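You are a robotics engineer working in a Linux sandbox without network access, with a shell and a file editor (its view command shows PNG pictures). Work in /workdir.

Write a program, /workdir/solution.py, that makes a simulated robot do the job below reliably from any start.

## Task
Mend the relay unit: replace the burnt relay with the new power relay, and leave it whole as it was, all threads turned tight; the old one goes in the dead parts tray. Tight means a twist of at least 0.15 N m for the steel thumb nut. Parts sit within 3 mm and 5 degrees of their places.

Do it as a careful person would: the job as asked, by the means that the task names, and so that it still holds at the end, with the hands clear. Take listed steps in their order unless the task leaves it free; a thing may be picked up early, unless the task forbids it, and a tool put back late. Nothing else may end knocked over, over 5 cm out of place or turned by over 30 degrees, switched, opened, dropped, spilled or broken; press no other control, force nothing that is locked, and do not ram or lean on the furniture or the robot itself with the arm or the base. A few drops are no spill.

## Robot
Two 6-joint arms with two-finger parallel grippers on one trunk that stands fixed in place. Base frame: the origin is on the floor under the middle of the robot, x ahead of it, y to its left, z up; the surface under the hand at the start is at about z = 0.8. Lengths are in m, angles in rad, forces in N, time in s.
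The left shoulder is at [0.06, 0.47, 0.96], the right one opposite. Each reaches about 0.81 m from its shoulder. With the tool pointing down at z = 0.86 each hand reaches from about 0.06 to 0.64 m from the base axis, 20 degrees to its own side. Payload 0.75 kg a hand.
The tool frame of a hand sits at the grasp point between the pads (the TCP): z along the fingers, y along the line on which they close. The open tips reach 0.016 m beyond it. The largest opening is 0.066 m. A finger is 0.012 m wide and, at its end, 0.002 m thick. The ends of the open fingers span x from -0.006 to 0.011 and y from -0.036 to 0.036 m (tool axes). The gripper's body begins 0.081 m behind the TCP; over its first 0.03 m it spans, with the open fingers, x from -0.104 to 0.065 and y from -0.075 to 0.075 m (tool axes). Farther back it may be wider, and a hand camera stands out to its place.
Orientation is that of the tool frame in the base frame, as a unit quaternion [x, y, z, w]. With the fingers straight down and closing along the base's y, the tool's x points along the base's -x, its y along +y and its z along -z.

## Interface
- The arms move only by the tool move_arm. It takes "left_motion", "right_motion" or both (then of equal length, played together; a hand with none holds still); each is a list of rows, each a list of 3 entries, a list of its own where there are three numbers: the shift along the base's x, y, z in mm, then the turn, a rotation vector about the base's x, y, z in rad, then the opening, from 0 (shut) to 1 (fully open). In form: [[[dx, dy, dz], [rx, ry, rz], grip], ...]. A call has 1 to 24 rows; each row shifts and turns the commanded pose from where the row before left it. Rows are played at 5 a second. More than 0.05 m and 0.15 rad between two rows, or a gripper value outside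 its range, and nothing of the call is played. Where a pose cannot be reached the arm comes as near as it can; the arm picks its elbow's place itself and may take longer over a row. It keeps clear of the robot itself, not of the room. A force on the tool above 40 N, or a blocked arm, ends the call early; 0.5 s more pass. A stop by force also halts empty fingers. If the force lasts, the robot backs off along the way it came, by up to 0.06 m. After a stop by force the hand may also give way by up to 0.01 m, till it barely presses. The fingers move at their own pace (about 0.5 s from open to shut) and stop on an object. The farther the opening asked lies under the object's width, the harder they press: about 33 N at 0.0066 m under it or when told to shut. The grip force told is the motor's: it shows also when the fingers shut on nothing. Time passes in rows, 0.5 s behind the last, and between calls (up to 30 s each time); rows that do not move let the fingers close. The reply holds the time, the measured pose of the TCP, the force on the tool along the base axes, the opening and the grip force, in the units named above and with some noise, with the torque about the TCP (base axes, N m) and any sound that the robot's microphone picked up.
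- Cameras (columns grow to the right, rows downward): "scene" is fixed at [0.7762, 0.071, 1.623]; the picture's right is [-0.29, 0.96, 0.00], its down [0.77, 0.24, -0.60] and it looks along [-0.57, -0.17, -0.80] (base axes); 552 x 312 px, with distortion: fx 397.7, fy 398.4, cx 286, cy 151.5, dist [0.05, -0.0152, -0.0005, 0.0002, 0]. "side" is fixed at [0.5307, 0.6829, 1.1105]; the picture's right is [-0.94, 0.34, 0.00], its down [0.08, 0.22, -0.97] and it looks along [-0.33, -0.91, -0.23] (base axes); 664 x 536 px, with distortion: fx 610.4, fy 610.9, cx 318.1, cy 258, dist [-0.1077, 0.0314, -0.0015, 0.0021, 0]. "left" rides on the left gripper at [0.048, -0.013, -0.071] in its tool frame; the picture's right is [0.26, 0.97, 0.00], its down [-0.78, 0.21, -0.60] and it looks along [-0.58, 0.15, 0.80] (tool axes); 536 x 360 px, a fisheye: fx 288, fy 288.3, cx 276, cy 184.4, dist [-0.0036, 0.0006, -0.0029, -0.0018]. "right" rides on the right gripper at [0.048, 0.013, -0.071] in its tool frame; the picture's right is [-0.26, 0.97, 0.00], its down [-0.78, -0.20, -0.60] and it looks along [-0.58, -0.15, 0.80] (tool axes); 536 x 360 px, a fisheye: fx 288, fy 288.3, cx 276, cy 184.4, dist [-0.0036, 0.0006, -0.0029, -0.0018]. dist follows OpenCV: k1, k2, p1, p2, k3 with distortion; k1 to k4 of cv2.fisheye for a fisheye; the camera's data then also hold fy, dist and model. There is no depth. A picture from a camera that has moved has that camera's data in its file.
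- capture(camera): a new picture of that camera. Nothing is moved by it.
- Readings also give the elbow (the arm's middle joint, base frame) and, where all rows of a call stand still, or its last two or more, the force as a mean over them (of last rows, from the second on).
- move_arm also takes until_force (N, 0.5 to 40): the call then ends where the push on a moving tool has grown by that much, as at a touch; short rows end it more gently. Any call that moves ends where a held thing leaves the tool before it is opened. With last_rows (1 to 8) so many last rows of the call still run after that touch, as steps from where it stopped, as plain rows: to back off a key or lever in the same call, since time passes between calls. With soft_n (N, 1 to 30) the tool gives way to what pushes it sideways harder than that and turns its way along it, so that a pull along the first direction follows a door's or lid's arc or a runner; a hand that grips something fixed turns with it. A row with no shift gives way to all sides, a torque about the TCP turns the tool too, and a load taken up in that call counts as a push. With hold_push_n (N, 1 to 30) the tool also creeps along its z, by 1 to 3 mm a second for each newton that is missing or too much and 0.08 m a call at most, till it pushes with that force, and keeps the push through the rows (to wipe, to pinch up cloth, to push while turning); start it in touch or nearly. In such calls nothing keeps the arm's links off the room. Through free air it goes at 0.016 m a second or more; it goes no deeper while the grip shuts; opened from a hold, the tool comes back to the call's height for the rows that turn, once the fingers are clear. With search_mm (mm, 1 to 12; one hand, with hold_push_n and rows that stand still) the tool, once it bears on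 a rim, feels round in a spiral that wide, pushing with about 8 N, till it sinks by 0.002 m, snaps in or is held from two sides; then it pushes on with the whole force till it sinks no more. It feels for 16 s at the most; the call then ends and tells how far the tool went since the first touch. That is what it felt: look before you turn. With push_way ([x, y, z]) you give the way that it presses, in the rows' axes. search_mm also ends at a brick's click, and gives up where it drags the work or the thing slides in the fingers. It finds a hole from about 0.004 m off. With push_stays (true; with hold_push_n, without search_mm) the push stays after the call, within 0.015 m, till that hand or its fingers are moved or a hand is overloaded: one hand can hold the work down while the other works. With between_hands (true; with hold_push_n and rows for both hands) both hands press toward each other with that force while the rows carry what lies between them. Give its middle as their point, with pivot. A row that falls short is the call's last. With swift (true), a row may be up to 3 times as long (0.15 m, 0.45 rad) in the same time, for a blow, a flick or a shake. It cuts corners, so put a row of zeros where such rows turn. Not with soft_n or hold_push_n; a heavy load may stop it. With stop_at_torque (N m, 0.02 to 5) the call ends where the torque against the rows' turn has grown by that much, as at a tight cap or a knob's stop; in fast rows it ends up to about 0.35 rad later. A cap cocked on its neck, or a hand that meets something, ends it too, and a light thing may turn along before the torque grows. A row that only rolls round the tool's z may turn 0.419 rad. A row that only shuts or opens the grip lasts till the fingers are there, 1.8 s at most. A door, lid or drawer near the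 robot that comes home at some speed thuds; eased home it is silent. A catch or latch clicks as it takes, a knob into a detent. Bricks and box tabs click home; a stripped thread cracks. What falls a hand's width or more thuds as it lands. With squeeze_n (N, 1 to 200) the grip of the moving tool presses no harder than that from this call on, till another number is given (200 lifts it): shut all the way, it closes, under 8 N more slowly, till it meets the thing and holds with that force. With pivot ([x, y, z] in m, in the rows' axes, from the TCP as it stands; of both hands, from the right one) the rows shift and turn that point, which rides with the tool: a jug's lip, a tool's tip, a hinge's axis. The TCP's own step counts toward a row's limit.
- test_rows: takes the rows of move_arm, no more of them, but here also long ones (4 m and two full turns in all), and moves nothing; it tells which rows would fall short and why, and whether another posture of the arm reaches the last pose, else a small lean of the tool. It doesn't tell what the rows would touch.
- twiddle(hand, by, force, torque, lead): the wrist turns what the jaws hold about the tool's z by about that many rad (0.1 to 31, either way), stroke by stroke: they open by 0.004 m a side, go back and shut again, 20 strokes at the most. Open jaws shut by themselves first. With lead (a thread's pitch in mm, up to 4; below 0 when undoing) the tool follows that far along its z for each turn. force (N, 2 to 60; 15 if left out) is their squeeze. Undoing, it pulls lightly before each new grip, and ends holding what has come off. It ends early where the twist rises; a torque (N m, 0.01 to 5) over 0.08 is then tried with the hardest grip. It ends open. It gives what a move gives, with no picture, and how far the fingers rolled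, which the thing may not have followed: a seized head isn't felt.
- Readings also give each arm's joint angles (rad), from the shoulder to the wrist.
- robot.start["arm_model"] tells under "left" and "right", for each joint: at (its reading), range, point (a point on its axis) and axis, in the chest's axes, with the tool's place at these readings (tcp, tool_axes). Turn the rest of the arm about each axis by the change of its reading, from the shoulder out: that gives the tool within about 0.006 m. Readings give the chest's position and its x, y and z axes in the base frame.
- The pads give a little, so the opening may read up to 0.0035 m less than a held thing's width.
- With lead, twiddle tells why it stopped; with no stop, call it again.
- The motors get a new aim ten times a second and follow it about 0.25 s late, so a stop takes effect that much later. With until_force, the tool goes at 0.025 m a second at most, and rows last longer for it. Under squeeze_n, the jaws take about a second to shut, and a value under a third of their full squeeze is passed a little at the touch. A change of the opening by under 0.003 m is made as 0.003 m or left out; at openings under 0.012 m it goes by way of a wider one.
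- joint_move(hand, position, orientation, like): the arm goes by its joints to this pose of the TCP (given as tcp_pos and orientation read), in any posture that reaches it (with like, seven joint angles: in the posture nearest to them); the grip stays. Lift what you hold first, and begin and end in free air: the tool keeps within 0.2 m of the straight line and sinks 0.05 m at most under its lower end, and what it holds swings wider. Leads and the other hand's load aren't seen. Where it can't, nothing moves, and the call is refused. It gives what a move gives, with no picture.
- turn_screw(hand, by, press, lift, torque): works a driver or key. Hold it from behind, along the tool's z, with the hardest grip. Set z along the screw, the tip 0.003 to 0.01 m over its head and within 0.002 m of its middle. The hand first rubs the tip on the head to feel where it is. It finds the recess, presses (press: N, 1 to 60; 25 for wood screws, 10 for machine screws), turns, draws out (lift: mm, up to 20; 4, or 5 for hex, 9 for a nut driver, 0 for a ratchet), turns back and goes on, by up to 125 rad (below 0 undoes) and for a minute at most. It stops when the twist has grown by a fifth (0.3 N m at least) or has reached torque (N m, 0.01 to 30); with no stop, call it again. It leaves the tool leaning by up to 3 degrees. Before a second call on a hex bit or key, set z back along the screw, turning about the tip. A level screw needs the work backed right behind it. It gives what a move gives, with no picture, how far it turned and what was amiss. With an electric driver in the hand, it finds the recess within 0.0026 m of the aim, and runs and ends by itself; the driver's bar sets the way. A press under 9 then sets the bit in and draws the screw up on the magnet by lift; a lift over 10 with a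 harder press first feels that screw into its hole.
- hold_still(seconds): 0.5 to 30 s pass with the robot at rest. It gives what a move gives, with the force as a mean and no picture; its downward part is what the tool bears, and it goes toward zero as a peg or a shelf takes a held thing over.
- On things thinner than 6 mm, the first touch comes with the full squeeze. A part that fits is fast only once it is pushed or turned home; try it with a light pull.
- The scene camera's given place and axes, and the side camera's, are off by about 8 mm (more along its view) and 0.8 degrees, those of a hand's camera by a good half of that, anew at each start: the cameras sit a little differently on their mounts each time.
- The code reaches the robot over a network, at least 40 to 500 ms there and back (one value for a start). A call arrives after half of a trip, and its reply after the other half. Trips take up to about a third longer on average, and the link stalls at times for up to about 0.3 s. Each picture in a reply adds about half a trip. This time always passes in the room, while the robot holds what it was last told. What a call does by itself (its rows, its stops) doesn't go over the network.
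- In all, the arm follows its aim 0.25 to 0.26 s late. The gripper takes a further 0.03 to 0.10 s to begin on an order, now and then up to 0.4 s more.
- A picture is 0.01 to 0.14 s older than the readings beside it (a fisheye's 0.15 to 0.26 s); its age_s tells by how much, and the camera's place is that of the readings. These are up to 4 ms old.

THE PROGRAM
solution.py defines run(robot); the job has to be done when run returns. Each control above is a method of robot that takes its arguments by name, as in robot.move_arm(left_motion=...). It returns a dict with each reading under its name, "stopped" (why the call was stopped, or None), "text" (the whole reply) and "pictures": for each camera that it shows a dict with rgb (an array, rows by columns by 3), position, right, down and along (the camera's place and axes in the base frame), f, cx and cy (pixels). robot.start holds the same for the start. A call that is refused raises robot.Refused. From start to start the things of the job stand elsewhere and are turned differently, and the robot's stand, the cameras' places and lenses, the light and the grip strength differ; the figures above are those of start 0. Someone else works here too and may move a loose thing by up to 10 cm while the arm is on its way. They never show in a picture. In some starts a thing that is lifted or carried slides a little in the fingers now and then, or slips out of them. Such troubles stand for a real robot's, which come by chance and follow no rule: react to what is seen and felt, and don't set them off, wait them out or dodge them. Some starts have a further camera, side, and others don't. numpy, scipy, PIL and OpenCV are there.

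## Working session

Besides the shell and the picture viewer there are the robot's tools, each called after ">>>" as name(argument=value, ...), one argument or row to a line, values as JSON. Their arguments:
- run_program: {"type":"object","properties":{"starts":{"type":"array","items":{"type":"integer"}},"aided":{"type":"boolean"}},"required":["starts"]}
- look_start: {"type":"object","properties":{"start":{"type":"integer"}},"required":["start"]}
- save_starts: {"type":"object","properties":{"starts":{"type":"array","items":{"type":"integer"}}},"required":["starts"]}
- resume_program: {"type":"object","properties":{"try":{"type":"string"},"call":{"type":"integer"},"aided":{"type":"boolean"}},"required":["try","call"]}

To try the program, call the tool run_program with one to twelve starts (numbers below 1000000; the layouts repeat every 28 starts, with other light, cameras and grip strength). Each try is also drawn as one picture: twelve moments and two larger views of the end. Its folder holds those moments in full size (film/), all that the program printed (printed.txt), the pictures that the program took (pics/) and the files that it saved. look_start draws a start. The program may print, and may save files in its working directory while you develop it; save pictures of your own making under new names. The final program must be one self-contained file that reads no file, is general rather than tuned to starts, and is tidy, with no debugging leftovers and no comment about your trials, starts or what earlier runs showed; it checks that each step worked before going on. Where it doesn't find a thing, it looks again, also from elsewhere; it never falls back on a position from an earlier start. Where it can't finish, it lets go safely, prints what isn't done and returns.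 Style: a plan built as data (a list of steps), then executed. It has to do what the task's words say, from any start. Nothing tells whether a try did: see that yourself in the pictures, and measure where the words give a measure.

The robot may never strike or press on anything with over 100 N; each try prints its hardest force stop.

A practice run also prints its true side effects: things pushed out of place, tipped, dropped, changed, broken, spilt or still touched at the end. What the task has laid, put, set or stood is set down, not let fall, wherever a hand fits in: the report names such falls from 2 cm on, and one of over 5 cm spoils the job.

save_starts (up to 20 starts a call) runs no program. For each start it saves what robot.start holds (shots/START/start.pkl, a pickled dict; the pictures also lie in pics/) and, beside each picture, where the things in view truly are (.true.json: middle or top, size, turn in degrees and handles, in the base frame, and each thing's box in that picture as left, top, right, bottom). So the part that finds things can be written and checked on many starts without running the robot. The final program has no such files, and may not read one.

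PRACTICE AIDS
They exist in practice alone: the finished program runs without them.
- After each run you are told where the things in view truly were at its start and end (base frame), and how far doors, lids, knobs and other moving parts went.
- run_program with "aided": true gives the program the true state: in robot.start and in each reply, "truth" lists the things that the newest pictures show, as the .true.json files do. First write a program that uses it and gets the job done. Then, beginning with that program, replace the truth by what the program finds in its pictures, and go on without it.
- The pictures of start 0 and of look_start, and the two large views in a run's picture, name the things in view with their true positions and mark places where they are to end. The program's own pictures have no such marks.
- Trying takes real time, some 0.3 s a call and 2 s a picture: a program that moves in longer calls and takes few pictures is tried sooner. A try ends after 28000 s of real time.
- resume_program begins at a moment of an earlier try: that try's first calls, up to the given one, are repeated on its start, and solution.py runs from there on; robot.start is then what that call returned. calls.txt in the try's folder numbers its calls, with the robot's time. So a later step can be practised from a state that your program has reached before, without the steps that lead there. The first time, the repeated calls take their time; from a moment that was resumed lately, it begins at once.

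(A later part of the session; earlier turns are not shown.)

```bash
cd /workdir; cut -c1-700 runs/007_start9/o.txt | sed 's/  */ /g'
```

```text
{'stopped': None, 'text': 'every row is in reach', 'every row is in reach': '', 'truth': [{'name': 'relay unit', 'centre': [0.338, -0.196, 0.849], 'size': [0.18, 0.12, 0.098], 'yaw': -81.0, 'tilt': 0, 'foot_top_z': [0.8, 0.898]}, {'name': 'unit cover', 'centre': [0.338, -0.196, 0.864], 'size': [0.18, 0.12, 0.081], 'yaw': -81.0, 'tilt': 0, 'foot_top_z': [0.824, 0.905]}, {'name': 'power relay', 'centre': [0.373, -0.364, 0.833], 'size': [0.028, 0.024, 0.045], 'yaw': -106.0, 'tilt': 0, 'foot_top_z': [0.811, 0.856]}, {'name': 'steel thumb nut', 'centre': [0.339, -0.125, 0.892], 'size': [0.024, 0.024, 0.015], 'yaw': -81.0, 'tilt': 0, 'foot_top_z': [0.885, 0.9]}, {'name': 'steel thumb nut', 'centre
{'stopped': None, 'text': 'right hand would fall short: row 1, 2 (row 1: the arm is stretched; short by 0.042 m and 0.0 rad; no clear posture reaches the last pose from here)', 'right hand would fall short': 'row 1, 2 (row 1: the arm is stretched; short by 0.042 m and 0.0 rad; no clear posture reaches the last pose from here)', 'truth': [{'name': 'relay unit', 'centre': [0.338, -0.196, 0.849], 'size': [0.18, 0.12, 0.098], 'yaw': -81.0, 'tilt': 0, 'foot_top_z': [0.8, 0.898]}, {'name': 'unit cover', 'centre': [0.338, -0.196, 0.864], 'size': [0.18, 0.12, 0.081], 'yaw': -81.0, 'tilt': 0, 'foot_top_z': [0.824, 0.905]}, {'name': 'power relay', 'centre': [0.373, -0.364, 0.833], 'size': [0.028, 0.02
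24 rows .3mm 3mrad [ 6.7 -0.9 0.2] [ 8. -1. 78.] [-4.3, -1.7, -1.9] [0.538, -0.073, 0.0, 1.862, 0.005, 1.356, 0.361]
72 rows .04mm .4mrad [1.9 0.1 0.8] [ 2. -4. 22.] [-4.2, -1.9, -1.1] [0.536, -0.072, 0.0, 1.857, 0.005, 1.354, 0.34]
x 0.3 [0. 0.3 0.4] [ 0. -2. -0.] [-1.7, 0.2, -0.2] [0.536, -0.072, 0.0, 1.857, 0.005, 1.354, 0.34]
x 0.6 [-0.1 0.2 0.4] [0. 0. 0.] [-2.6, 0.1, -1.6] [0.536, -0.072, 0.0, 1.857, 0.005, 1.354, 0.339]
x 0.9 [0. 0.2 0.5] [0. 0. 0.] [-3.0, -1.0, -1.8] [0.536, -0.072, 0.0, 1.857, 0.005, 1.354, 0.337]
x 1.2 [0.1 0.2 0.5] [0. 0. 0.] [-2.6, -0.3, -1.1] [0.536, -0.072, 0.0, 1.857, 0.005, 1.354, 0.337]
x 1.5 [0.1 0.2 0.6] [0. 0. 0.] [-1.9, -1.2, -0.7] [0.536, -0.072, 0.0, 1.857, 0.005, 1.354, 0.337]
x 1.8 [0.2 0.2 0.4] [-2. -0. -0.] [-4.1, -1.8, -0.6] [0.534, -0.072, 0.0, 1.857, 0.005, 1.356, 0.337]
x 2.1 [0.3 0.2 0.4] [-2. -0. -0.] [-2.9, -2.3, -1.0] [0.534, -0.072, 0.0, 1.857, 0.005, 1.356, 0.337]
x 2.4 [0.4 0.2 0.5] [0. 0. 0.] [-2.9, -1.3, 0.1] [0.534, -0.07, 0.0, 1.855, 0.005, 1.356, 0.337]
x 2.7 [ 0.8 0.1 -0.1] [-2. 2. 4.] [-4.6, -1.1, -1.6] [0.534, -0.068, 0.0, 1.855, 0.005, 1.356, 0.335]
x 3.0 [0.9 0.1 0. ] [-2. 2. 4.] [-4.6, -1.6, -1.3] [0.534, -0.068, 0.0, 1.855, 0.005, 1.356, 0.335]
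x 3.3 [ 1.1 0. -0.1] [-2. 2. 4.] [-5.3, -1.3, -1.7] [0.534, -0.068, 0.0, 1.855, 0.005, 1.356, 0.335]
x 3.6 [1.2 0. 0. ] [-2. -0. 4.] [-5.5, -1.4, -1.8] [0.534, -0.068, 0.0, 1.855, 0.003, 1.356, 0.335]
x 3.9 [ 1.3 -0.1 0.1] [-2. -0. 4.] [-4.0, -1.6, -1.0] [0.534, -0.068, 0.0, 1.854, 0.003, 1.356, 0.335]
x 4.2 [ 2. 0.4 -0.3] [-2. 2. 4.] [-6.9, -2.0, -1.4] [0.532, -0.065, 0.0, 1.85, 0.003, 1.356, 0.335]
x 4.5 [ 2.2 0.4 -0.2] [-2. 2. 4.] [-5.9, -1.7, -1.1] [0.532, -0.065, 0.0, 1.85, 0.003, 1.356, 0.335]
x 4.8 [ 2.3 0.4 -0.1] [-2. -0. 4.] [-5.3, -1.0, -2.4] [0.532, -0.063, 0.0, 1.85, 0.003, 1.356, 0.335]
x 5.1 [ 2.5 0.4 -0.3] [-2. 2. 4.] [-4.9, -1.2, -1.6] [0.532, -0.063, 0.0, 1.85, 0.003, 1.356, 0.333]
x 5.4 [2.6 0.1 0. ] [-2. 2. 4.] [-7.1, -1.8, -2.6] [0.532, -0.063, 0.0, 1.848, 0.003, 1.358, 0.333]
x 5.7 [2.8 0.1 0.1] [-2. 2. 4.] [-5.2, -2.0, -1.3] [0.532, -0.063, 0.0, 1.847, 0.003, 1.358, 0.333]
x 6.0 [ 3.7 0.6 -0.5] [-4. 4. 2.] [-6.0, -1.9, -1.6] [0.531, -0.059, 0.0, 1.845, 0.003, 1.358, 0.333]
x 6.3 [4.2 0.9 0.1] [-4. 4. 2.] [-4.7, -1.2, -1.6] [0.531, -0.056, 0.0, 1.84, 0.003, 1.361, 0.332]
x 6.6 [4.3 0.9 0.2] [-4. 4. 2.] [-4.3, -0.9, -0.6] [0.531, -0.056, 0.0, 1.84, 0.003, 1.361, 0.332]
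x 6.9 [4.4 0.9 0.1] [-4. 4. 2.] [-5.4, -1.8, -2.0] [0.531, -0.056, 0.0, 1.84, 0.003, 1.361, 0.332]
x 7.2 [4.6 0.9 0.2] [-4. 4. 2.] [-4.4, -1.6, -1.3] [0.531, -0.054, 0.0, 1.838, 0.003, 1.361, 0.332]
rz 2 [ 0.1 -0.1 -0.1] [0. 0. 0.] [-4.7, -1.9, -1.0] [0.531, -0.054, 0.0, 1.838, 0.003, 1.361, 0.332]
rz 4 [ 0.3 -0.3 0.1] [0. 0. 0.] [-4.6, -1.7, -0.6] [0.531, -0.054, 0.0, 1.838, 0.003, 1.361, 0.332]
rz 6 [ 0.5 -0.4 -0.4] [-0. 2. 10.] [-4.3, -1.4, -1.8] [0.529, -0.052, 0.0, 1.838, 0.003, 1.361, 0.321]
rz 8 [ 0.6 -0.4 -0.3] [-0. 2. 10.] [-5.7, -1.9, -1.2] [0.529, -0.052, 0.0, 1.838, 0.003, 1.361, 0.321]
rz 10 [ 0.8 -0.4 -0.2] [-0. 2. 10.] [-5.6, -1.4, -2.3] [0.529, -0.052, 0.0, 1.836, 0.003, 1.361, 0.321]
rz 12 [ 1. -0.1 -0.4] [ 0. -0. 10.] [-4.3, -1.6, -1.1] [0.529, -0.052, 0.0, 1.836, 0.003, 1.361, 0.321]
rz 14 [ 1.1 -0.1 -0.3] [ 0. -0. 10.] [-1.7, -0.1, 0.5] [0.529, -0.052, 0.0, 1.836, 0.003, 1.361, 0.321]
rz 16 [ 1.1 -0.2 -0.3] [ 0. -0. 16.] [-2.4, -1.0, -1.3] [0.529, -0.052, 0.0, 1.836, 0.003, 1.361, 0.314]
rz 18 [ 1.2 -0.2 -0.3] [ 0. -0. 16.] [-2.6, -0.5, -0.3] [0.529, -0.052, 0.0, 1.836, 0.003, 1.361, 0.314]
rz 20 [ 1.4 -0.7 0.1] [ 2. 0. 18.] [-2.8, -1.6, -1.2] [0.527, -0.052, 0.0, 1.836, 0.003, 1.361, 0.311]
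rz 22 [ 1.5 -0.7 0.1] [ 2. 0. 18.] [-4.2, 0.3, -0.6] [0.527, -0.052, 0.0, 1.834, 0.003, 1.361, 0.311]
rz 24 [ 1.6 -0.7 0.2] [ 2. 0. 26.] [-2.3, -0.9, -0.4] [0.527, -0.052, 0.0, 1.834, 0.003, 1.361, 0.302]
rz 26 [ 1.7 -0.8 0.2] [ 2. 0. 26.] [-2.4, -0.8, -0.6] [0.525, -0.052, 0.0, 1.834, 0.003, 1.361, 0.302]
rz 28 [ 1.7 -0.8 0.2] [ 2. 0. 26.] [-1.4, -0.6, 0.3] [0.525, -0.052, 0.0, 1.834, 0.003, 1.361, 0.302]
rz 30 [ 2.1 -0.8 -0.3] [ 2. 0. 26.] [-3.8, -0.9, -0.4] [0.525, -0.051, 0.0, 1.834, 0.003, 1.361, 0.302]
rz 32 [ 2.1 -0.8 -0.2] [ 2. 0. 26.] [-4.1, -2.2, -1.8] [0.525, -0.051, 0.0, 1.834, 0.003, 1.361, 0.302]
rz 34 [ 2.3 -0.8 -0.3] [ 2. -2. 32.] [-0.9, -0.1, -0.9] [0.525, -0.051, 0.0, 1.834, 0.003, 1.36, 0.297]
rz 36 [ 2.3 -0.8 -0.2] [ 2. -2. 32.] [-1.0, -0.4, 0.3] [0.525, -0.051, 0.0, 1.834, 0.003, 1.36, 0.297]
rz 38 [ 2.4 -0.8 -0.2] [ 2. -2. 32.] [-1.6, -0.3, -0.3] [0.525, -0.051, 0.0, 1.834, 0.003, 1.36, 0.297]
rz 40 [ 2.4 -0.8 -0.2] [ 2. -2. 32.] [-0.7, -0.5, 0.1] [0.525, -0.051, 0.0, 1.834, 0.003, 1.36, 0.297]
ry 2 [0. 0. 0.] [0. 0. 0.] [-1.3, -0.9, -0.8] [0.525, -0.051, 0.0, 1.834, 0.003, 1.36, 0.297]
ry 4 [-0.7 0.2 0. ] [1. 6. 8.] [-3.0, -0.6, -0.3] [0.524, -0.051, 0.0, 1.834, 0.009, 1.363, 0.284]
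ry 6 [-0.7 0.2 0.1] [1. 6. 8.] [-3.3, -0.4, -0.3] [0.524, -0.051, 0.0, 1.833, 0.009, 1.363, 0.284]
ry 8 [-0.6 0.1 0.1] [1. 6. 8.] [-3.6, -1.0, 0.3] [0.524, -0.051, 0.0, 1.833, 0.009, 1.363, 0.284]
ry 10 [-2. -0.3 -0.2] [-4. 16. 8.] [-5.2, -2.4, -2.6] [0.524, -0.047, 0.0, 1.831, 0.01, 1.374, 0.284]
ry 12 [-1.7 -0.2 -0.1] [-4. 16. 8.] [-3.9, -1.7, -1.0] [0.524, -0.047, 0.0, 1.831, 0.01, 1.374, 0.284]
ry 14 [-1.6 -0.2 -0.1] [-2. 14. 8.] [-3.6, -1.8, -1.0] [0.524, -0.047, 0.0, 1.831, 0.01, 1.374, 0.284]
ry 16 [-1.5 -0.2 0. ] [ 0. 14. 6.] [-3.9, -0.6, -0.1] [0.524, -0.047, 0.0, 1.829, 0.01, 1.374, 0.284]
ry 18 [-1. -0.3 -0.8] [ 2. 18. 8.] [-4.9, -2.2, -2.3] [0.52, -0.044, 0.0, 1.829, 0.016, 1.374, 0.279]
ry 20 [-0.9 -0.3 -0.8] [ 2. 18. 8.] [-4.7, -2.4, -2.0] [0.52, -0.044, 0.0, 1.829, 0.016, 1.374, 0.279]
ry 22 [-0.8 -0.3 -0.7] [ 2. 18. 8.] [-4.4, -1.1, -2.4] [0.52, -0.044, 0.0, 1.829, 0.016, 1.374, 0.279]
ry 24 [-1.1 -0.3 -0.9] [-1. 26. 8.] [-6.1, -1.9, -2.8] [0.52, -0.038, 0.0, 1.824, 0.017, 1.381, 0.279]
ry 26 [-0.9 -0.3 -0.9] [-3. 28. 8.] [-3.1, -1.7, -1.3] [0.518, -0.037, 0.0, 1.822, 0.017, 1.384, 0.278]
ry 28 [-0.9 -0.3 -0.8] [-3. 28. 8.] [-3.9, -1.8, -3.0] [0.518, -0.037, 0.0, 1.822, 0.017, 1.384, 0.278]
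ry 30 [-0.8 -0.3 -0.7] [-3. 28. 8.] [-2.1, -1.5, -1.3] [0.518, -0.037, 0.0, 1.822, 0.017, 1.384, 0.278]
ry 32 [-2.1 0.2 0.2] [ 0. 34. 8.] [-6.0, -1.9, -2.1] [0.518, -0.037, 0.0, 1.819, 0.021, 1.391, 0.276]
ry 34 [-1.5 -0.5 0.1] [ 0. 34. 8.] [-6.3, -0.9, -0.9] [0.517, -0.037, 0.0, 1.819, 0.021, 1.391, 0.274]
ry 36 [-1.3 -0.5 0.2] [ 0. 34. 8.] [-5.6, -1.4, -1.4] [0.517, -0.037, 0.0, 1.819, 0.021, 1.391, 0.274]
ry 38 [-1.2 -0.5 0.2] [ 0. 34. 8.] [-4.8, -2.4, -1.4] [0.517, -0.037, 0.0, 1.817, 0.021, 1.391, 0.274]
ry 40 [-1.3 -0.5 -0.2] [-5. 46. 10.] [-6.1, -1.7, -2.5] [0.515, -0.028, 0.0, 1.81, 0.023, 1.403, 0.272]
```

```bash
cd /workdir; ls; ls dev runs; cat dev/base0.py; cat dev/kin.py
```

```text
dev
grid.py
lay.py
lay2.py
mont.py
mont2.py
pics
runs
shots
solution.py
start0
v
dev:
an1.py
an2.py
an3.py
an4.py
an5.py
an6.py
an7.py
base0.py
bundle.py
he005.pkl
kin.py
plot.py
res005.pkl
res005b.pkl
truth.py
v0.py

runs:
003_start3
005_start0
005_start1
005_start2
005_start4
005_start5
005_start7
006_start15
006_start44
007_start9
import numpy as np, cv2, pickle, time
from scipy.spatial.transform import Rotation as Rot
np.set_printoptions(precision=4, suppress=True, linewidth=200)
def Rz(a): return Rot.from_rotvec([0,0,a]).as_matrix()
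DOWN=np.diag([-1.,1,-1])
class B:
    def __init__(s,robot):
        s.r=robot; s.last=robot.start; s.log=[]; s.n=0
        s.cp={h:np.array(s.last[h+'_tcp_pos']) for h in('left','right')}
        s.cR={h:Rot.from_quat(s.last[h+'_orientation']).as_matrix() for h in('left','right')}
        s.g={'left':1.,'right':1.}
    def pos(s,h): return np.array(s.last[h+'_tcp_pos'])
    def R(s,h): return Rot.from_quat(s.last[h+'_orientation']).as_matrix()
    def rec(s,r,tag=''):
        s.last=r; s.log.append((tag,r)); return r
    def show(s,h,tag=''):
        r=s.last
        print(tag,'t',r['time'],'p',s.pos(h),'err',(s.pos(h)-s.cp[h])*1000,'rot',np.degrees(Rot.from_matrix(s.R(h)@s.cR[h].T).as_rotvec()).round(2),'F',r[h+'_force'],'T',r[h+'_wrist_torque'],'w',r[h+'_gripper_width'],r[h+'_grip_force'],'q',r[h+'_joint angles'],r['stopped'],list(r['pictures']))
    def go(s,h,p=None,R=None,g=None,step=0.03,rstep=0.14,**kw):
        p=s.cp[h] if p is None else np.array(p,float); R=s.cR[h] if R is None else R
        if g is not None: s.g[h]=g
        d=p-s.cp[h]; rv=Rot.from_matrix(R@s.cR[h].T).as_rotvec()
        n=int(max(1,np.ceil(np.linalg.norm(d)/step),np.ceil(np.linalg.norm(rv)/rstep)))
        rows=[[list(map(float,d/n*1000)),list(map(float,rv/n)),float(s.g[h])]]*n
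        for i in range(0,n,24):
            s.rec(s.r.move_arm(**{h+'_motion':rows[i:i+24]},**kw),'go')
        s.cp[h]=p; s.cR[h]=R
        return s.last
    def cap(s,c,tag=''):
        r=s.r.capture(camera=c); s.log.append(('cap '+c+' '+tag,r)); return r
    def save(s):
        pickle.dump([('start',s.r.start)]+s.log,open('log.pkl','wb'))
    def thing(s,name,r=None):
        return [t for t in (r or s.r.start)['truth'] if t['name']==name and 'centre' in t]
import numpy as np
from scipy.spatial.transform import Rotation as Rot
IDX=[0,1,3,4,5,6]
class Kin:
    def __init__(s,start,h):
        m=start['arm_model'][h]
        s.at=np.array(m['at'])[IDX]; s.pt=np.array(m['point'])[IDX]+start['chest position']; s.ax=np.array(m['axis'])[IDX]
        s.ax/=np.linalg.norm(s.ax,axis=1)[:,None]
        s.tcp=np.array(m['tcp'])+start['chest position']; s.R0=Rot.from_matrix(np.array(m['tool_axes']).T).as_matrix()
        s.rng=np.array(m['range'])[IDX]
    def fk(s,q):
        R=np.eye(3); t=np.zeros(3); P=[];A=[]
        for i in range(6):
            P.append(R@s.pt[i]+t); A.append(R@s.ax[i])
            Ri=Rot.from_rotvec(s.ax[i]*(q[i]-s.at[i])).as_matrix()
            t=R@(s.pt[i]-Ri@s.pt[i])+t; R=R@Ri
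        p=R@s.tcp+t
        J=np.array([np.r_[np.cross(a,p-o),a] for a,o in zip(A,P)]).T
        s.P=np.array(P)
        return p,R@s.R0,J
    def ik(s,p,R,q):
        q=np.array(q,float)
        for _ in range(30):
            p1,R1,J=s.fk(q)
            e=np.r_[p-p1,Rot.from_matrix(R@R1.T).as_rotvec()]
            if np.abs(e).max()<1e-6: break
            dq=np.linalg.solve(J.T@J+1e-6*np.eye(6),J.T@e)
            q+=dq*min(1,0.4/np.abs(dq).max())
        return q
```

```bash
cd /workdir; cat dev/v0.py; cat dev/an7.py; cat dev/an4.py
```

```text
import numpy as np, cv2
from scipy.spatial.transform import Rotation as Rot
from scipy.ndimage import map_coordinates
np.set_printoptions(precision=4, suppress=True, linewidth=200)
def rot(v): return Rot.from_rotvec(v).as_matrix()
def rotvec(R): return Rot.from_matrix(R).as_rotvec()
def Rz(a): return rot([0,0,a])
def pose(R=np.eye(3),p=(0,0,0)):
    T=np.eye(4); T[:3,:3]=R; T[:3,3]=p; return T
inv=np.linalg.inv
def app(T,P): return np.asarray(P)@T[:3,:3].T+T[:3,3]
def unit(v): return v/np.linalg.norm(v,axis=-1,keepdims=True)
def campose(d):
    return pose(Rot.from_matrix(np.array([d['right'],d['down'],d['along']]).T).as_matrix(),d['position'])
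def toolpose(r,h): return pose(Rot.from_quat(r[h+'_orientation']).as_matrix(),r[h+'_tcp_pos'])
class Pic:
    def __init__(s,d):
        s.d=d; s.rgb=d['rgb']; s.h,s.w=s.rgb.shape[:2]
        s.f=np.array([d['f'],d.get('fy',d['f'])]); s.c=np.array([d['cx'],d['cy']]); s.k=np.array(d['dist']); s.fish=d['model']=='fisheye'
        s.img=cv2.GaussianBlur(s.rgb.astype(np.float32),(0,0),0.6); s.T=campose(d)
    def px(s,P):
        P=np.asarray(P,float); k=s.k
        if s.fish:
            r=np.hypot(P[...,0],P[...,1])+1e-12; t=np.arctan2(r,P[...,2]); t2=t*t
            m=P[...,:2]*(t*(1+t2*(k[0]+t2*(k[1]+t2*(k[2]+t2*k[3]))))/r)[...,None]
        else:
            x,y=P[...,0]/P[...,2],P[...,1]/P[...,2]; r=x*x+y*y; g=1+r*(k[0]+r*(k[1]+r*k[4]))
            m=np.stack([x*g+2*k[2]*x*y+k[3]*(r+2*x*x),y*g+k[2]*(r+2*y*y)+2*k[3]*x*y],-1)
        return m*s.f+s.c
    def ray(s,uv):
        uv=np.asarray(uv,float).reshape(-1,1,2); K=np.array([[s.f[0],0,s.c[0]],[0,s.f[1],s.c[1]],[0,0,1]])
        m=(cv2.fisheye.undistortPoints(uv,K,s.k) if s.fish else cv2.undistortPoints(uv,K,s.k))[:,0]
        return unit(np.c_[m,np.ones(len(m))])
    def at(s,uv):
        uv=np.asarray(uv,np.float32); sh=uv.shape[:-1]
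        return np.stack([map_coordinates(s.img[...,c],[uv[...,1].ravel(),uv[...,0].ravel()],order=1,mode='nearest') for c in range(3)],-1).reshape(sh+(3,))
    def edges(s,uv,n,reach):
        o=np.arange(-reach-1,reach+1.01,0.5); t=np.stack([-n[:,1],n[:,0]],1)
        prof=sum(s.at(uv[:,None]+n[:,None]*o[None,:,None]+t[:,None]*a) for a in(-1,0,1))/3
        g=np.linalg.norm(prof[:,2:]-prof[:,:-2],axis=2); o=o[1:-1]
        peak=(g[:,1:-1]>=g[:,2:])&(g[:,1:-1]>=g[:,:-2])
        sc=np.where(peak,np.sqrt(g[:,1:-1])*np.exp(-0.5*(o[1:-1]/(0.8*reach))**2),0)
        i=sc.argmax(1)+1; a=np.arange(len(i)); l,m,r=g[a,i-1],g[a,i],g[a,i+1]
        d=o[i]+0.25*(l-r)/np.minimum(l-2*m+r,-1e-6)
        return d,np.where(sc.max(1)>0,m,0)
def load(run):
    import pickle
    L=pickle.load(open(f'/workdir/runs/{run}/log.pkl','rb')); out=[]; last=L[0][1]
    for t,r in L[1:]:
        if t.startswith('cap'):
            c=t.split()[1]; out.append((c,Pic(r['pictures'][c]),last,r))
        else: last=r
    return L[0][1],out

class Model:
    """Edges and convex solids of a thing, in its own frame, in mm at input."""
    def __init__(s,step=3):
        s.P=np.zeros((0,3)); s.D=np.zeros((0,3)); s.tag=np.zeros(0,int); s.solids=[]; s.drums=[]; s.step=step; s.k=0
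    def add(s,P,D):
        s.P=np.vstack([s.P,P/1000]); s.D=np.vstack([s.D,unit(D)]); s.tag=np.r_[s.tag,np.full(len(P),s.k)]; s.k+=1
    def line(s,a,b):
        a,b=np.array(a,float),np.array(b,float); L=np.linalg.norm(b-a); n=max(2,int(L/s.step))
        e=min(1.0/L,0.25); t=np.linspace(e,1-e,n)[:,None]; s.add(a+t*(b-a),np.tile(b-a,(n,1))); return s
    def rect(s,x0,x1,y0,y1,z):
        c=[(x0,y0,z),(x1,y0,z),(x1,y1,z),(x0,y1,z)]
        for i in range(4): s.line(c[i-1],c[i])
        return s
    def block(s,x0,x1,y0,y1,z0,z1):
        s.solids.append((np.vstack([np.eye(3),-np.eye(3)]),np.array([x1,y1,z1,-x0,-y0,-z0])/1000)); return s
    def box(s,x0,x1,y0,y1,z0,z1,foot=True):
        s.rect(x0,x1,y0,y1,z1)
        if foot: s.rect(x0,x1,y0,y1,z0)
        for x in(x0,x1):
            for y in(y0,y1): s.line((x,y,z0),(x,y,z1))
        return s.block(x0,x1,y0,y1,z0,z1)
    def ring(s,x,y,z,r):
        a=np.linspace(0,2*np.pi,max(12,int(2*np.pi*r/min(s.step,2))),endpoint=False)
        s.add(np.c_[x+r*np.cos(a),y+r*np.sin(a),a*0+z],np.c_[-np.sin(a),np.cos(a),a*0]); return s
    def drum(s,x,y,z0,z1,r):
        a=np.linspace(0,2*np.pi,16,endpoint=False); N=np.vstack([np.c_[np.cos(a),np.sin(a),a*0],[0,0,1],[0,0,-1]])
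        s.solids.append((N,np.r_[N[:16,:2]@[x,y]+r,z1,-z0]/1000)); return s
    def seen(s,eye,P=None):
        P=s.P if P is None else P; ok=np.ones(len(P),bool); V=eye-P
        for N,d in s.solids:
            num=d-0.0004-P@N.T; den=V@N.T; t=num/np.where(np.abs(den)<1e-12,1e-12,den)
            ok&=np.maximum(np.where(den<0,t,0).max(1),0)>=np.minimum(np.where(den>=0,t,1).min(1),1)
        return ok

def measure(pic,model,T,reach,hide=None):
    """T: thing -> camera."""
    Pc=app(T,model.P); uv=pic.px(Pc); t=pic.px(Pc+model.D@T[:3,:3].T*1e-4)-uv
    ok=model.seen(inv(T)[:3,3])&(Pc[:,2]>0.01)&(uv>4).all(1)&(uv<[pic.w-5,pic.h-5]).all(1)
    if hide is not None:
        i=np.clip(uv.round().astype(int),0,[pic.w-1,pic.h-1]); ok&=~hide[i[:,1],i[:,0]]
    i=np.flatnonzero(ok); n=unit(np.c_[t[i,1],-t[i,0]]); d,g=pic.edges(uv[i],n,reach)
    return i,uv[i]+n*d[:,None],n,g

def fit(pic,model,T,reaches=(10,6,4,2.5,2),hide=None,sig=(0.02,0.2),minG=3):
    T0=T.copy(); c=model.P.mean(0)
    for reach in reaches:
        i,m,n,g=measure(pic,model,T,reach,hide); P=model.P[i]; w0=np.clip((g-minG)/8,0,1)
        for it in range(5):
            Pc=app(T,P); cc=app(T,c); r=((pic.px(Pc)-m)*n).sum(1)
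            G=np.stack([((pic.px(Pc+e*1e-5)-pic.px(Pc))*n).sum(1)/1e-5 for e in np.eye(3)],1)
            J=np.c_[G,np.cross(Pc-cc,G)]
            k=max(0.45*reach*(0.75**it),0.5); w=w0/(1+(r/k)**2)**2
            W=np.r_[[1/sig[0]**2]*3,[1/sig[1]**2]*3]*0.25; e0=np.r_[cc-app(T0,c),rotvec(T[:3,:3]@T0[:3,:3].T)]
            x=-np.linalg.solve(J.T@(J*w[:,None])+np.diag(W),J.T@(w*r)+W*e0)
            R=rot(x[3:]); T=pose(R,cc+x[:3]-R@cc)@T
    good=(np.abs(r)<1)&(w0>0.3)
    return T,dict(i=i,m=m,n=n,r=r,good=good,score=good.mean(),rms=np.sqrt((r[good]**2).mean()),g=g,w=w)

def draw(pic,model,T,info=None,sc=2,gam=0.7):
    im=cv2.resize((255*(pic.rgb/255.)**gam).astype(np.uint8),None,fx=sc,fy=sc,interpolation=cv2.INTER_CUBIC)
    if info is None: P=model.P[model.seen(inv(T)[:3,3])]; good=np.ones(len(P),bool)
    else: P=model.P[info['i']]; good=info['good']
    for u,g in zip(pic.px(app(T,P)),good):
        cv2.circle(im,tuple(np.round(((u+0.5)*sc-0.5)*16).astype(int).tolist()),16,(0,255,255) if g else (255,0,0),-1,cv2.LINE_AA,4)
    return im
MOUNT={h:pose(Rot.from_matrix([[-0.2560*k,-0.7760,-0.5765],[0.9667,-0.2056*k,-0.1526*k],[0,-0.5963,0.8028]]).as_matrix(),[0.0481,0.0127*k,-0.0704]) for h,k in(('right',1),('left',-1))}
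def fingermask(pic,mount,w,grow=4):
    m=np.zeros((pic.h,pic.w),np.uint8); Ti=inv(mount)
    for sg in(-1,1):
        tip=[(-5,0,16),(6,0,16),(-5,2,16),(6,2,16)]
        for pts in (tip+[(-17,0,-25),(17,0,-25),(-17,12,-25),(17,12,-25)],[(-17,0,-25),(17,0,-25),(-17,12,-25),(17,12,-25),(-24,0,-50),(24,0,-50),(-24,22,-50),(24,22,-50),(-24,0,-75),(24,0,-75),(-24,22,-75),(24,22,-75)]):
            P=np.array(pts,float)/1000; P[:,1]=sg*(P[:,1]+w/2)
            Q=np.vstack([P*(1-a)+np.roll(P,k,0)*a for k in range(1,len(P)) for a in(0,0.25,0.5)])
            cv2.fillConvexPoly(m,cv2.convexHull(pic.px(app(Ti,Q)).round().astype(np.int32)),1)
    return cv2.dilate(m,cv2.getStructuringElement(cv2.MORPH_ELLIPSE,(2*grow+1,)*2))>0
def green(pic):
    r,g,b=cv2.GaussianBlur(pic.img,(0,0),1).transpose(2,0,1)+3
    return (g>1.04*r)&(g>1.08*b)&(g>25)
import sys; sys.path.insert(0,'dev')
from v0 import *
import pickle
from scipy.optimize import least_squares
from PIL import Image
he=pickle.load(open('dev/he005.pkl','rb'))
def fpts(f,w):
    # f: xa,ya,za, xb,zb, outer slopes dx,dy per mm back, far slope
    P=[];D=[]
    for sg,g in((-1,f[:9]),(1,f[9:])):
        A=np.array([g[0],g[1],g[2]]); B=np.array([g[3],g[1],g[4]]); dA=np.array([g[5],g[6],-1]); dB=np.array([g[7],g[8],-1])
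        for p0,d,ts in((A,dA,np.linspace(2,26,13)),(B,dB,np.linspace(2,36,18)),(A,B-A,np.linspace(.2,.8,6))):
            Q=p0+ts[:,None]*d; Q[:,1]=sg*(Q[:,1]+w*500); P.append(Q/1000); D.append(np.tile(d*[1,sg,1],(len(ts),1)))
    return np.vstack(P),unit(np.vstack(D))
f=np.array([8.7,0.1,16,-1.3,16,0.21,0.5,-0.2,0.05]*2,float)
f0=f.copy()
def grid(pics,h,f):
    best=None; c=np.zeros(3)
    for span,step,bl in((16,2,3),(3,0.75,1.2)):
        a=np.arange(-span,span+.01,step)/1000; G=np.stack(np.meshgrid(a,a,a),-1).reshape(-1,3)+c; S=0
        for p,w in pics:
            g=np.log(cv2.GaussianBlur(p.img.mean(2),(0,0),bl)+15); gx=cv2.Sobel(g,cv2.CV_32F,1,0)*bl; gy=cv2.Sobel(g,cv2.CV_32F,0,1)*bl
            P,D=fpts(f,w); Pc=app(inv(MOUNT[h]),P); t=p.px(Pc+D@MOUNT[h][:3,:3]*1e-4)-p.px(Pc); n=unit(np.c_[t[:,1],-t[:,0]])
            uv=p.px(Pc[None]-(G@MOUNT[h][:3,:3])[:,None]).round().astype(int).clip(0,[p.w-1,p.h-1])
            S=S+np.minimum(np.abs(gx[uv[...,1],uv[...,0]]*n[:,0]+gy[uv[...,1],uv[...,0]]*n[:,1]),1.5).sum(1)
        c=G[S.argmax()]
    return c
sets=[]
for run in ['005_start0','005_start1','005_start2','005_start4','005_start5','005_start7']:
  st,C=load(run)
  for h in('right','left'):
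    if h=='left' and run[-1] not in '507': continue
    pics=[(p,r[h+'_gripper_width']) for c,p,r,_ in C if c==h][:3]
    m=grid(pics,h,f); sets.append([run,h,pics,np.r_[m*1000,0,0,0]])
def mount(h,x):
    M=MOUNT[h]@pose(rot(np.radians(x[3:]))); M[:3,3]+=x[:3]/1000; return M
for reach in(8,8,6,5,3,2,2,2):
    meas=[]
    for run,h,pics,x in sets:
        Mi=inv(mount(h,x)); o=[]
        for p,w in pics:
            P,D=fpts(f,w); Pc=app(Mi,P); uv=p.px(Pc); t=p.px(Pc+D@Mi[:3,:3].T*1e-4)-uv; n=unit(np.c_[t[:,1],-t[:,0]])
            d,g=p.edges(uv,n,reach); o.append((uv+n*d[:,None],n,np.clip((g-5)/10,0,1)))
        meas.append(o)
    def res(z):
        f=z[:18]; o=[]
        for k,(run,h,pics,_) in enumerate(sets):
            x=z[18+6*k:24+6*k]; Mi=inv(mount(h,x))
            for (p,w),(m,n,wt) in zip(pics,meas[k]): o.append(((p.px(app(Mi,fpts(f,w)[0]))-m)*n).sum(1)*wt/0.3)
            o.append(x[3:]/0.25)
            if (run,h) in he: o.append((x[:2]-he[run,h][6:8]*1000)/0.5)
        o.append(np.r_[(f[2]+f[4]+f[11]+f[13]-64)/0.01,(f[:9]-f[9:])/0.001,f[1]/0.5])
        return np.concatenate(o)
    s=least_squares(res,np.r_[f,np.ravel([q[3] for q in sets])],loss='soft_l1',max_nfev=12); f=s.x[:18]
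    for k in range(len(sets)): sets[k][3]=s.x[18+6*k:24+6*k]
print(f.reshape(2,9).round(3),np.median(np.abs(s.fun))*0.3)
for run,h,pics,x in sets: print(run,h,x.round(2),(he[run,h][6:9]*1000).round(1) if (run,h) in he else '',np.degrees(he[run,h][9:12]).round(2) if (run,h) in he else '')
ims=[]
for k in(0,2,5):
  run,h,pics,x=sets[k]
  for p,w in pics[1:3]:
    m=Model(); m.P=fpts(f,w)[0]; ims.append(draw(p,m,inv(mount(h,x)),sc=2)[100:600,150:950])
Image.fromarray(np.vstack([np.hstack(ims[i:i+2]) for i in(0,2,4)])).save('v/a.png')
import sys; sys.path.insert(0,'dev')
from v0 import *
from PIL import Image
import pickle
from scipy.optimize import minimize
cover=Model(4).box(-90,90,-60,60,24,85).box(-22,22,-6,6,85,105).rect(-22,22,-47,-33,85).block(-90,90,-60,60,0,25)
for x in(-70,70): cover.ring(x,12,100,11.7).drum(x,12,85,100,11.7)
hullP=Model(10).box(-90,90,-60,60,24,85).P
def coarse(p,T,hide):
    G=green(p).astype(np.float32); G=np.where(hide,0,G*2-1).astype(np.float32)
    best=None
    for s in (0.92,0.96,1,1.04,1.08):
      for a in(-4,0,4):
        T1=T@pose(Rz(np.radians(a))); T1[:3,3]*=s
        m=np.zeros((p.h+120,p.w+120),np.uint8); cv2.fillConvexPoly(m,cv2.convexHull(p.px(app(T1,hullP)).round().astype(np.int32)+60),1)
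        sc=cv2.matchTemplate(m.astype(np.float32),G,cv2.TM_CCORR); _,v,_,l=cv2.minMaxLoc(sc)
        if best is None or v>best[0]: best=(v,T1,60-np.array(l))
    v,T1,d=best; c=app(T1,[0,0,.085]); r0=unit(c); r1=p.ray([p.px(c)+d])[0]
    return pose(rot(np.cross(r0,r1)))@T1
if __name__=='__main__':
  res={}
  for run in ['005_start0','005_start1','005_start2','005_start4','005_start5','005_start7']:
    st,C=load(run); u=[t for t in st['truth'] if t['name']=='relay unit'][0]
    U=pose(Rz(np.radians(u['yaw'])),u['centre'][:2]+[0.8]); ims=[]
    for k,(c,p,r,_) in enumerate(C):
        hide=fingermask(p,MOUNT[c],r[c+'_gripper_width'],14)
        T=coarse(p,inv(p.T)@U,hide); T,info=fit(p,cover,T,hide=hide)
        Tc=U@inv(T); print(run,k,c,'%.2f %.2f'%(info['score'],info['rms']),len(info['i']),((Tc[:3,3]-p.T[:3,3])*1000).round(1),np.degrees(rotvec(Tc[:3,:3]@p.T[:3,:3].T)).round(2)) if run[-1] in '0' else 0
        res[run,k]=(T,info,U); im=draw(p,cover,T,info,1); im[hide]//=2; ims.append(im)
    if run=='005_start0': Image.fromarray(np.vstack([np.hstack(ims[i:i+4]) for i in range(0,16,4)])).save('v/a.png')
  pickle.dump(res,open('dev/res005.pkl','wb'))
```

```bash
cd /workdir; cat dev/an6.py; cat dev/truth.py; cat grid.py; cat dev/bundle.py | head -80
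```

```text
import sys; sys.path.insert(0,'dev')
from v0 import *
from kin import *
import pickle
from scipy.optimize import least_squares
res=pickle.load(open('dev/res005.pkl','rb'))
cover=Model(3).box(-90,90,-60,60,24,85).block(-22,22,-6,6,85,105).rect(-22,22,-50,-38,85.2).block(-90,90,-60,60,0,25)
for x in(-70,70): cover.ring(x,12,99.9,11.6).drum(x,12,85,100,11.6).ring(x,12,99.9,3.2)
out={}
for run in ['005_start0','005_start1','005_start2','005_start4','005_start5','005_start7']:
  st,C=load(run)
  for h in ('right','left'):
    K=Kin(st,h); D=[]
    for k,(c,p,r,_) in enumerate(C):
        T,info,U=res[run,k]
        if c==h and info['score']>0.6 and len(info['i'])>120:
            T,info=fit(p,cover,T,(6,4,3,2,2),fingermask(p,MOUNT[c],r[c+'_gripper_width'],14))
            res[run,k]=(T,info,U)
            if info['score']>0.8 and r[c+'_gripper_width']>0.03: D.append((k,np.array(r[h+'_joint angles'])[IDX],T,p,r))
    if len(D)<10: continue
    def resid(x,pr=True):
        o=[]; M=MOUNT[h]@pose(rot(x[9:12])); M[:3,3]+=x[6:9]; U1=U@pose(Rz(x[14]),[x[12],x[13],0])
        for k,q,T,p,r in D:
            p1,R1,J=K.fk(q+x[:6]); E=inv(U1)@pose(R1,p1)@M@T
            o.append(np.r_[(app(E,[0,0,.085])-[0,0,.085])*1000/0.7,np.degrees(rotvec(E[:3,:3]))/0.25])
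        return np.r_[np.ravel(o),x[:6]/0.04,x[6:9]/0.003,x[9:12]/0.005,x[12:14]/0.0003,x[14]/0.005] if pr else np.array(o)*[.7,.7,.7,.25,.25,.25]
    s=least_squares(resid,np.zeros(15),loss='soft_l1'); x=s.x; o=resid(x,False)
    print(run,h,len(D),'dq deg',np.degrees(x[:6]).round(2),'mount',(x[6:9]*1000).round(1),np.degrees(x[9:12]).round(2),'res',o.std(0).round(2))
    out[run,h]=x
    if run=='005_start1' and h=='right': print(np.c_[[d[0] for d in D],o].round(2))
pickle.dump(res,open('dev/res005b.pkl','wb')); pickle.dump(out,open('dev/he005.pkl','wb'))
import json,pickle,numpy as np
def things(s):
    T={}
    for c in ['scene','right','left','side']:
        try: t=json.load(open(f'/workdir/shots/{s}/pics/000_{c}.true.json'))
        except: continue
        for x in t['things']:
            if 'centre' in x and 'size' in x:
                T.setdefault(x['name'],[])
                if x['centre'] not in [y['centre'] for y in T[x['name']]]: T[x['name']].append(x)
    return T
if __name__=='__main__':
    SR=np.array([.06,-.47]); SL=np.array([.06,.47])
    f=lambda x:'%.3f/%.3f'%(np.linalg.norm(np.array(x['centre'][:2])-SR),np.linalg.norm(np.array(x['centre'][:2])-SL))
    print('R/L  nutL nutR unit relay holder tray')
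    for s in range(28):
        T=things(s); n=sorted(T['steel thumb nut'],key=lambda x:-x['centre'][1])
        print(s,f(n[0]),f(n[1]),f(T['relay unit'][0]),f(T['power relay'][0])[:5],f(T['relay holder'][0])[:5],f(T['dead parts tray'][0]) if 'dead parts tray' in T else '',T['relay unit'][0]['yaw'])
import sys,numpy as np,cv2
from PIL import Image
out=sys.argv[1]; n=int(sys.argv[2]); sc=float(sys.argv[3]); fs=sys.argv[4:]
ims=[]
for f in fs:
    im=np.array(Image.open(f).convert('RGB'))
    im=cv2.resize(im,None,fx=sc,fy=sc,interpolation=cv2.INTER_CUBIC)
    cv2.putText(im,f.split('/')[-1][:-4],(3,15),0,0.55,(255,255,0),1); ims.append(im)
H=max(i.shape[0] for i in ims); W=max(i.shape[1] for i in ims)
ims=[np.pad(i,((0,H-i.shape[0]),(0,W-i.shape[1]),(0,0))) for i in ims]
while len(ims)%n: ims.append(np.zeros_like(ims[0]))
Image.fromarray(np.vstack([np.hstack(ims[i:i+n]) for i in range(0,len(ims),n)])).save(out)
from v0 import *
import v0
class FixedModel(Model):
    counts=None
    def line(s,a,b):
        a,b=np.array(a,float),np.array(b,float); L=np.linalg.norm(b-a)
        n=s.cnt[s.k] if s.cnt is not None else max(2,int(L/s.step))
        e=min(1.0/L,0.25); t=np.linspace(e,1-e,n)[:,None]; s.add(a+t*(b-a),np.tile(b-a,(n,1))); return s
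    def ring(s,x,y,z,r):
        n=s.cnt[s.k] if s.cnt is not None else max(12,int(2*np.pi*r/min(s.step,2)))
        a=np.linspace(0,2*np.pi,n,endpoint=False)
        s.add(np.c_[x+r*np.cos(a),y+r*np.sin(a),a*0+z],np.c_[-np.sin(a),np.cos(a),a*0]); return s
def bundle(make,par,obs,step=3,reaches=(5,4,3,2,2,2),free=None,prior=3.):
    """obs: list of [pic,T,hide]; make(model,par)"""
    def mk(p,cnt):
        m=FixedModel(step); m.cnt=cnt; make(m,p); return m
    cnt=np.bincount(mk(par,None).tag); names=free or list(par); par=dict(par); par0=dict(par)
    for reach in reaches:
        m=mk(par,cnt); dP=[(mk({**par,k:par[k]+0.01},cnt).P-m.P)/0.01 for k in names]
        H=np.eye(len(names))*0.1/prior**2; b=H@np.array([par[k]-par0[k] for k in names]); sc=[]
        for o in obs:
            pic,T,hide=o[:3]; T,info=fit(pic,m,T,(reach,reach),hide); o[1]=T; i=info['i']; n=info['n']; w=info['w']; r=info['r']; sc.append((info['score'],info['rms']))
            Pc=app(T,m.P[i]); G=np.stack([((pic.px(Pc+e*1e-5)-pic.px(Pc))*n).sum(1)/1e-5 for e in np.eye(3)],1)
            J=np.c_[G,np.cross(Pc-Pc.mean(0),G)]; K=np.stack([((d[i]@T[:3,:3].T)*G).sum(1) for d in dP],1)
            A=J.T@(J*w[:,None])+1e-3*np.eye(6); Bm=J.T@(K*w[:,None])
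            H+=K.T@(K*w[:,None])-Bm.T@np.linalg.solve(A,Bm); b+=K.T@(w*r)-Bm.T@np.linalg.solve(A,J.T@(w*r))
        x=-np.linalg.solve(H,b)
        for k,v in zip(names,x): par[k]+=v
    sd=0.4*np.sqrt(np.diag(np.linalg.inv(H)))
    print(np.mean(sc,0),' '.join('%s=%.2f(%.2f)'%(k,par[k],s_) for k,s_ in zip(names,sd)))
    return par,mk(par,cnt)
```

>>> look_start(
  start=15,
)

```text
time: 0.0
left_tcp_pos: [0.2826, 0.0629, 1.0467]
left_orientation: [0.002, 1.0, 0.011, -0.006]
left_force: [-0.6, -0.1, 0.4]
left_wrist_torque: [-0.01, 0.0, 0.01]
left_gripper_width: 0.0659
left_grip_force: 0.0
left_joint angles: [1.07, 0.396, 0.0, 1.066, 0.0, 1.703, 1.066]
left_elbow: [0.142, 0.3199, 1.2139]
right_tcp_pos: [0.3177, -0.2728, 1.1392]
right_orientation: [0.0, 1.0, -0.006, -0.007]
right_force: [0.2, 0.1, -0.2]
right_wrist_torque: [0.02, 0.01, 0.0]
right_gripper_width: 0.0659
right_grip_force: 0.0
right_joint angles: [0.654, -0.072, 0.0, 1.389, -0.002, 1.843, 0.653]
right_elbow: [0.0902, -0.4471, 1.2638]
chest position: [-0.0002, -0.0001, 0.96]
chest axes: [[1.0, -0.0002, 0.0], [0.0002, 1.0, 0.0], [0.0, 0.0, 1.0]]
pictures: runs/008_start15/pics/000_scene.png, runs/008_start15/pics/000_right.png, runs/008_start15/pics/000_left.png, runs/008_start15/pics/000_side.png
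```

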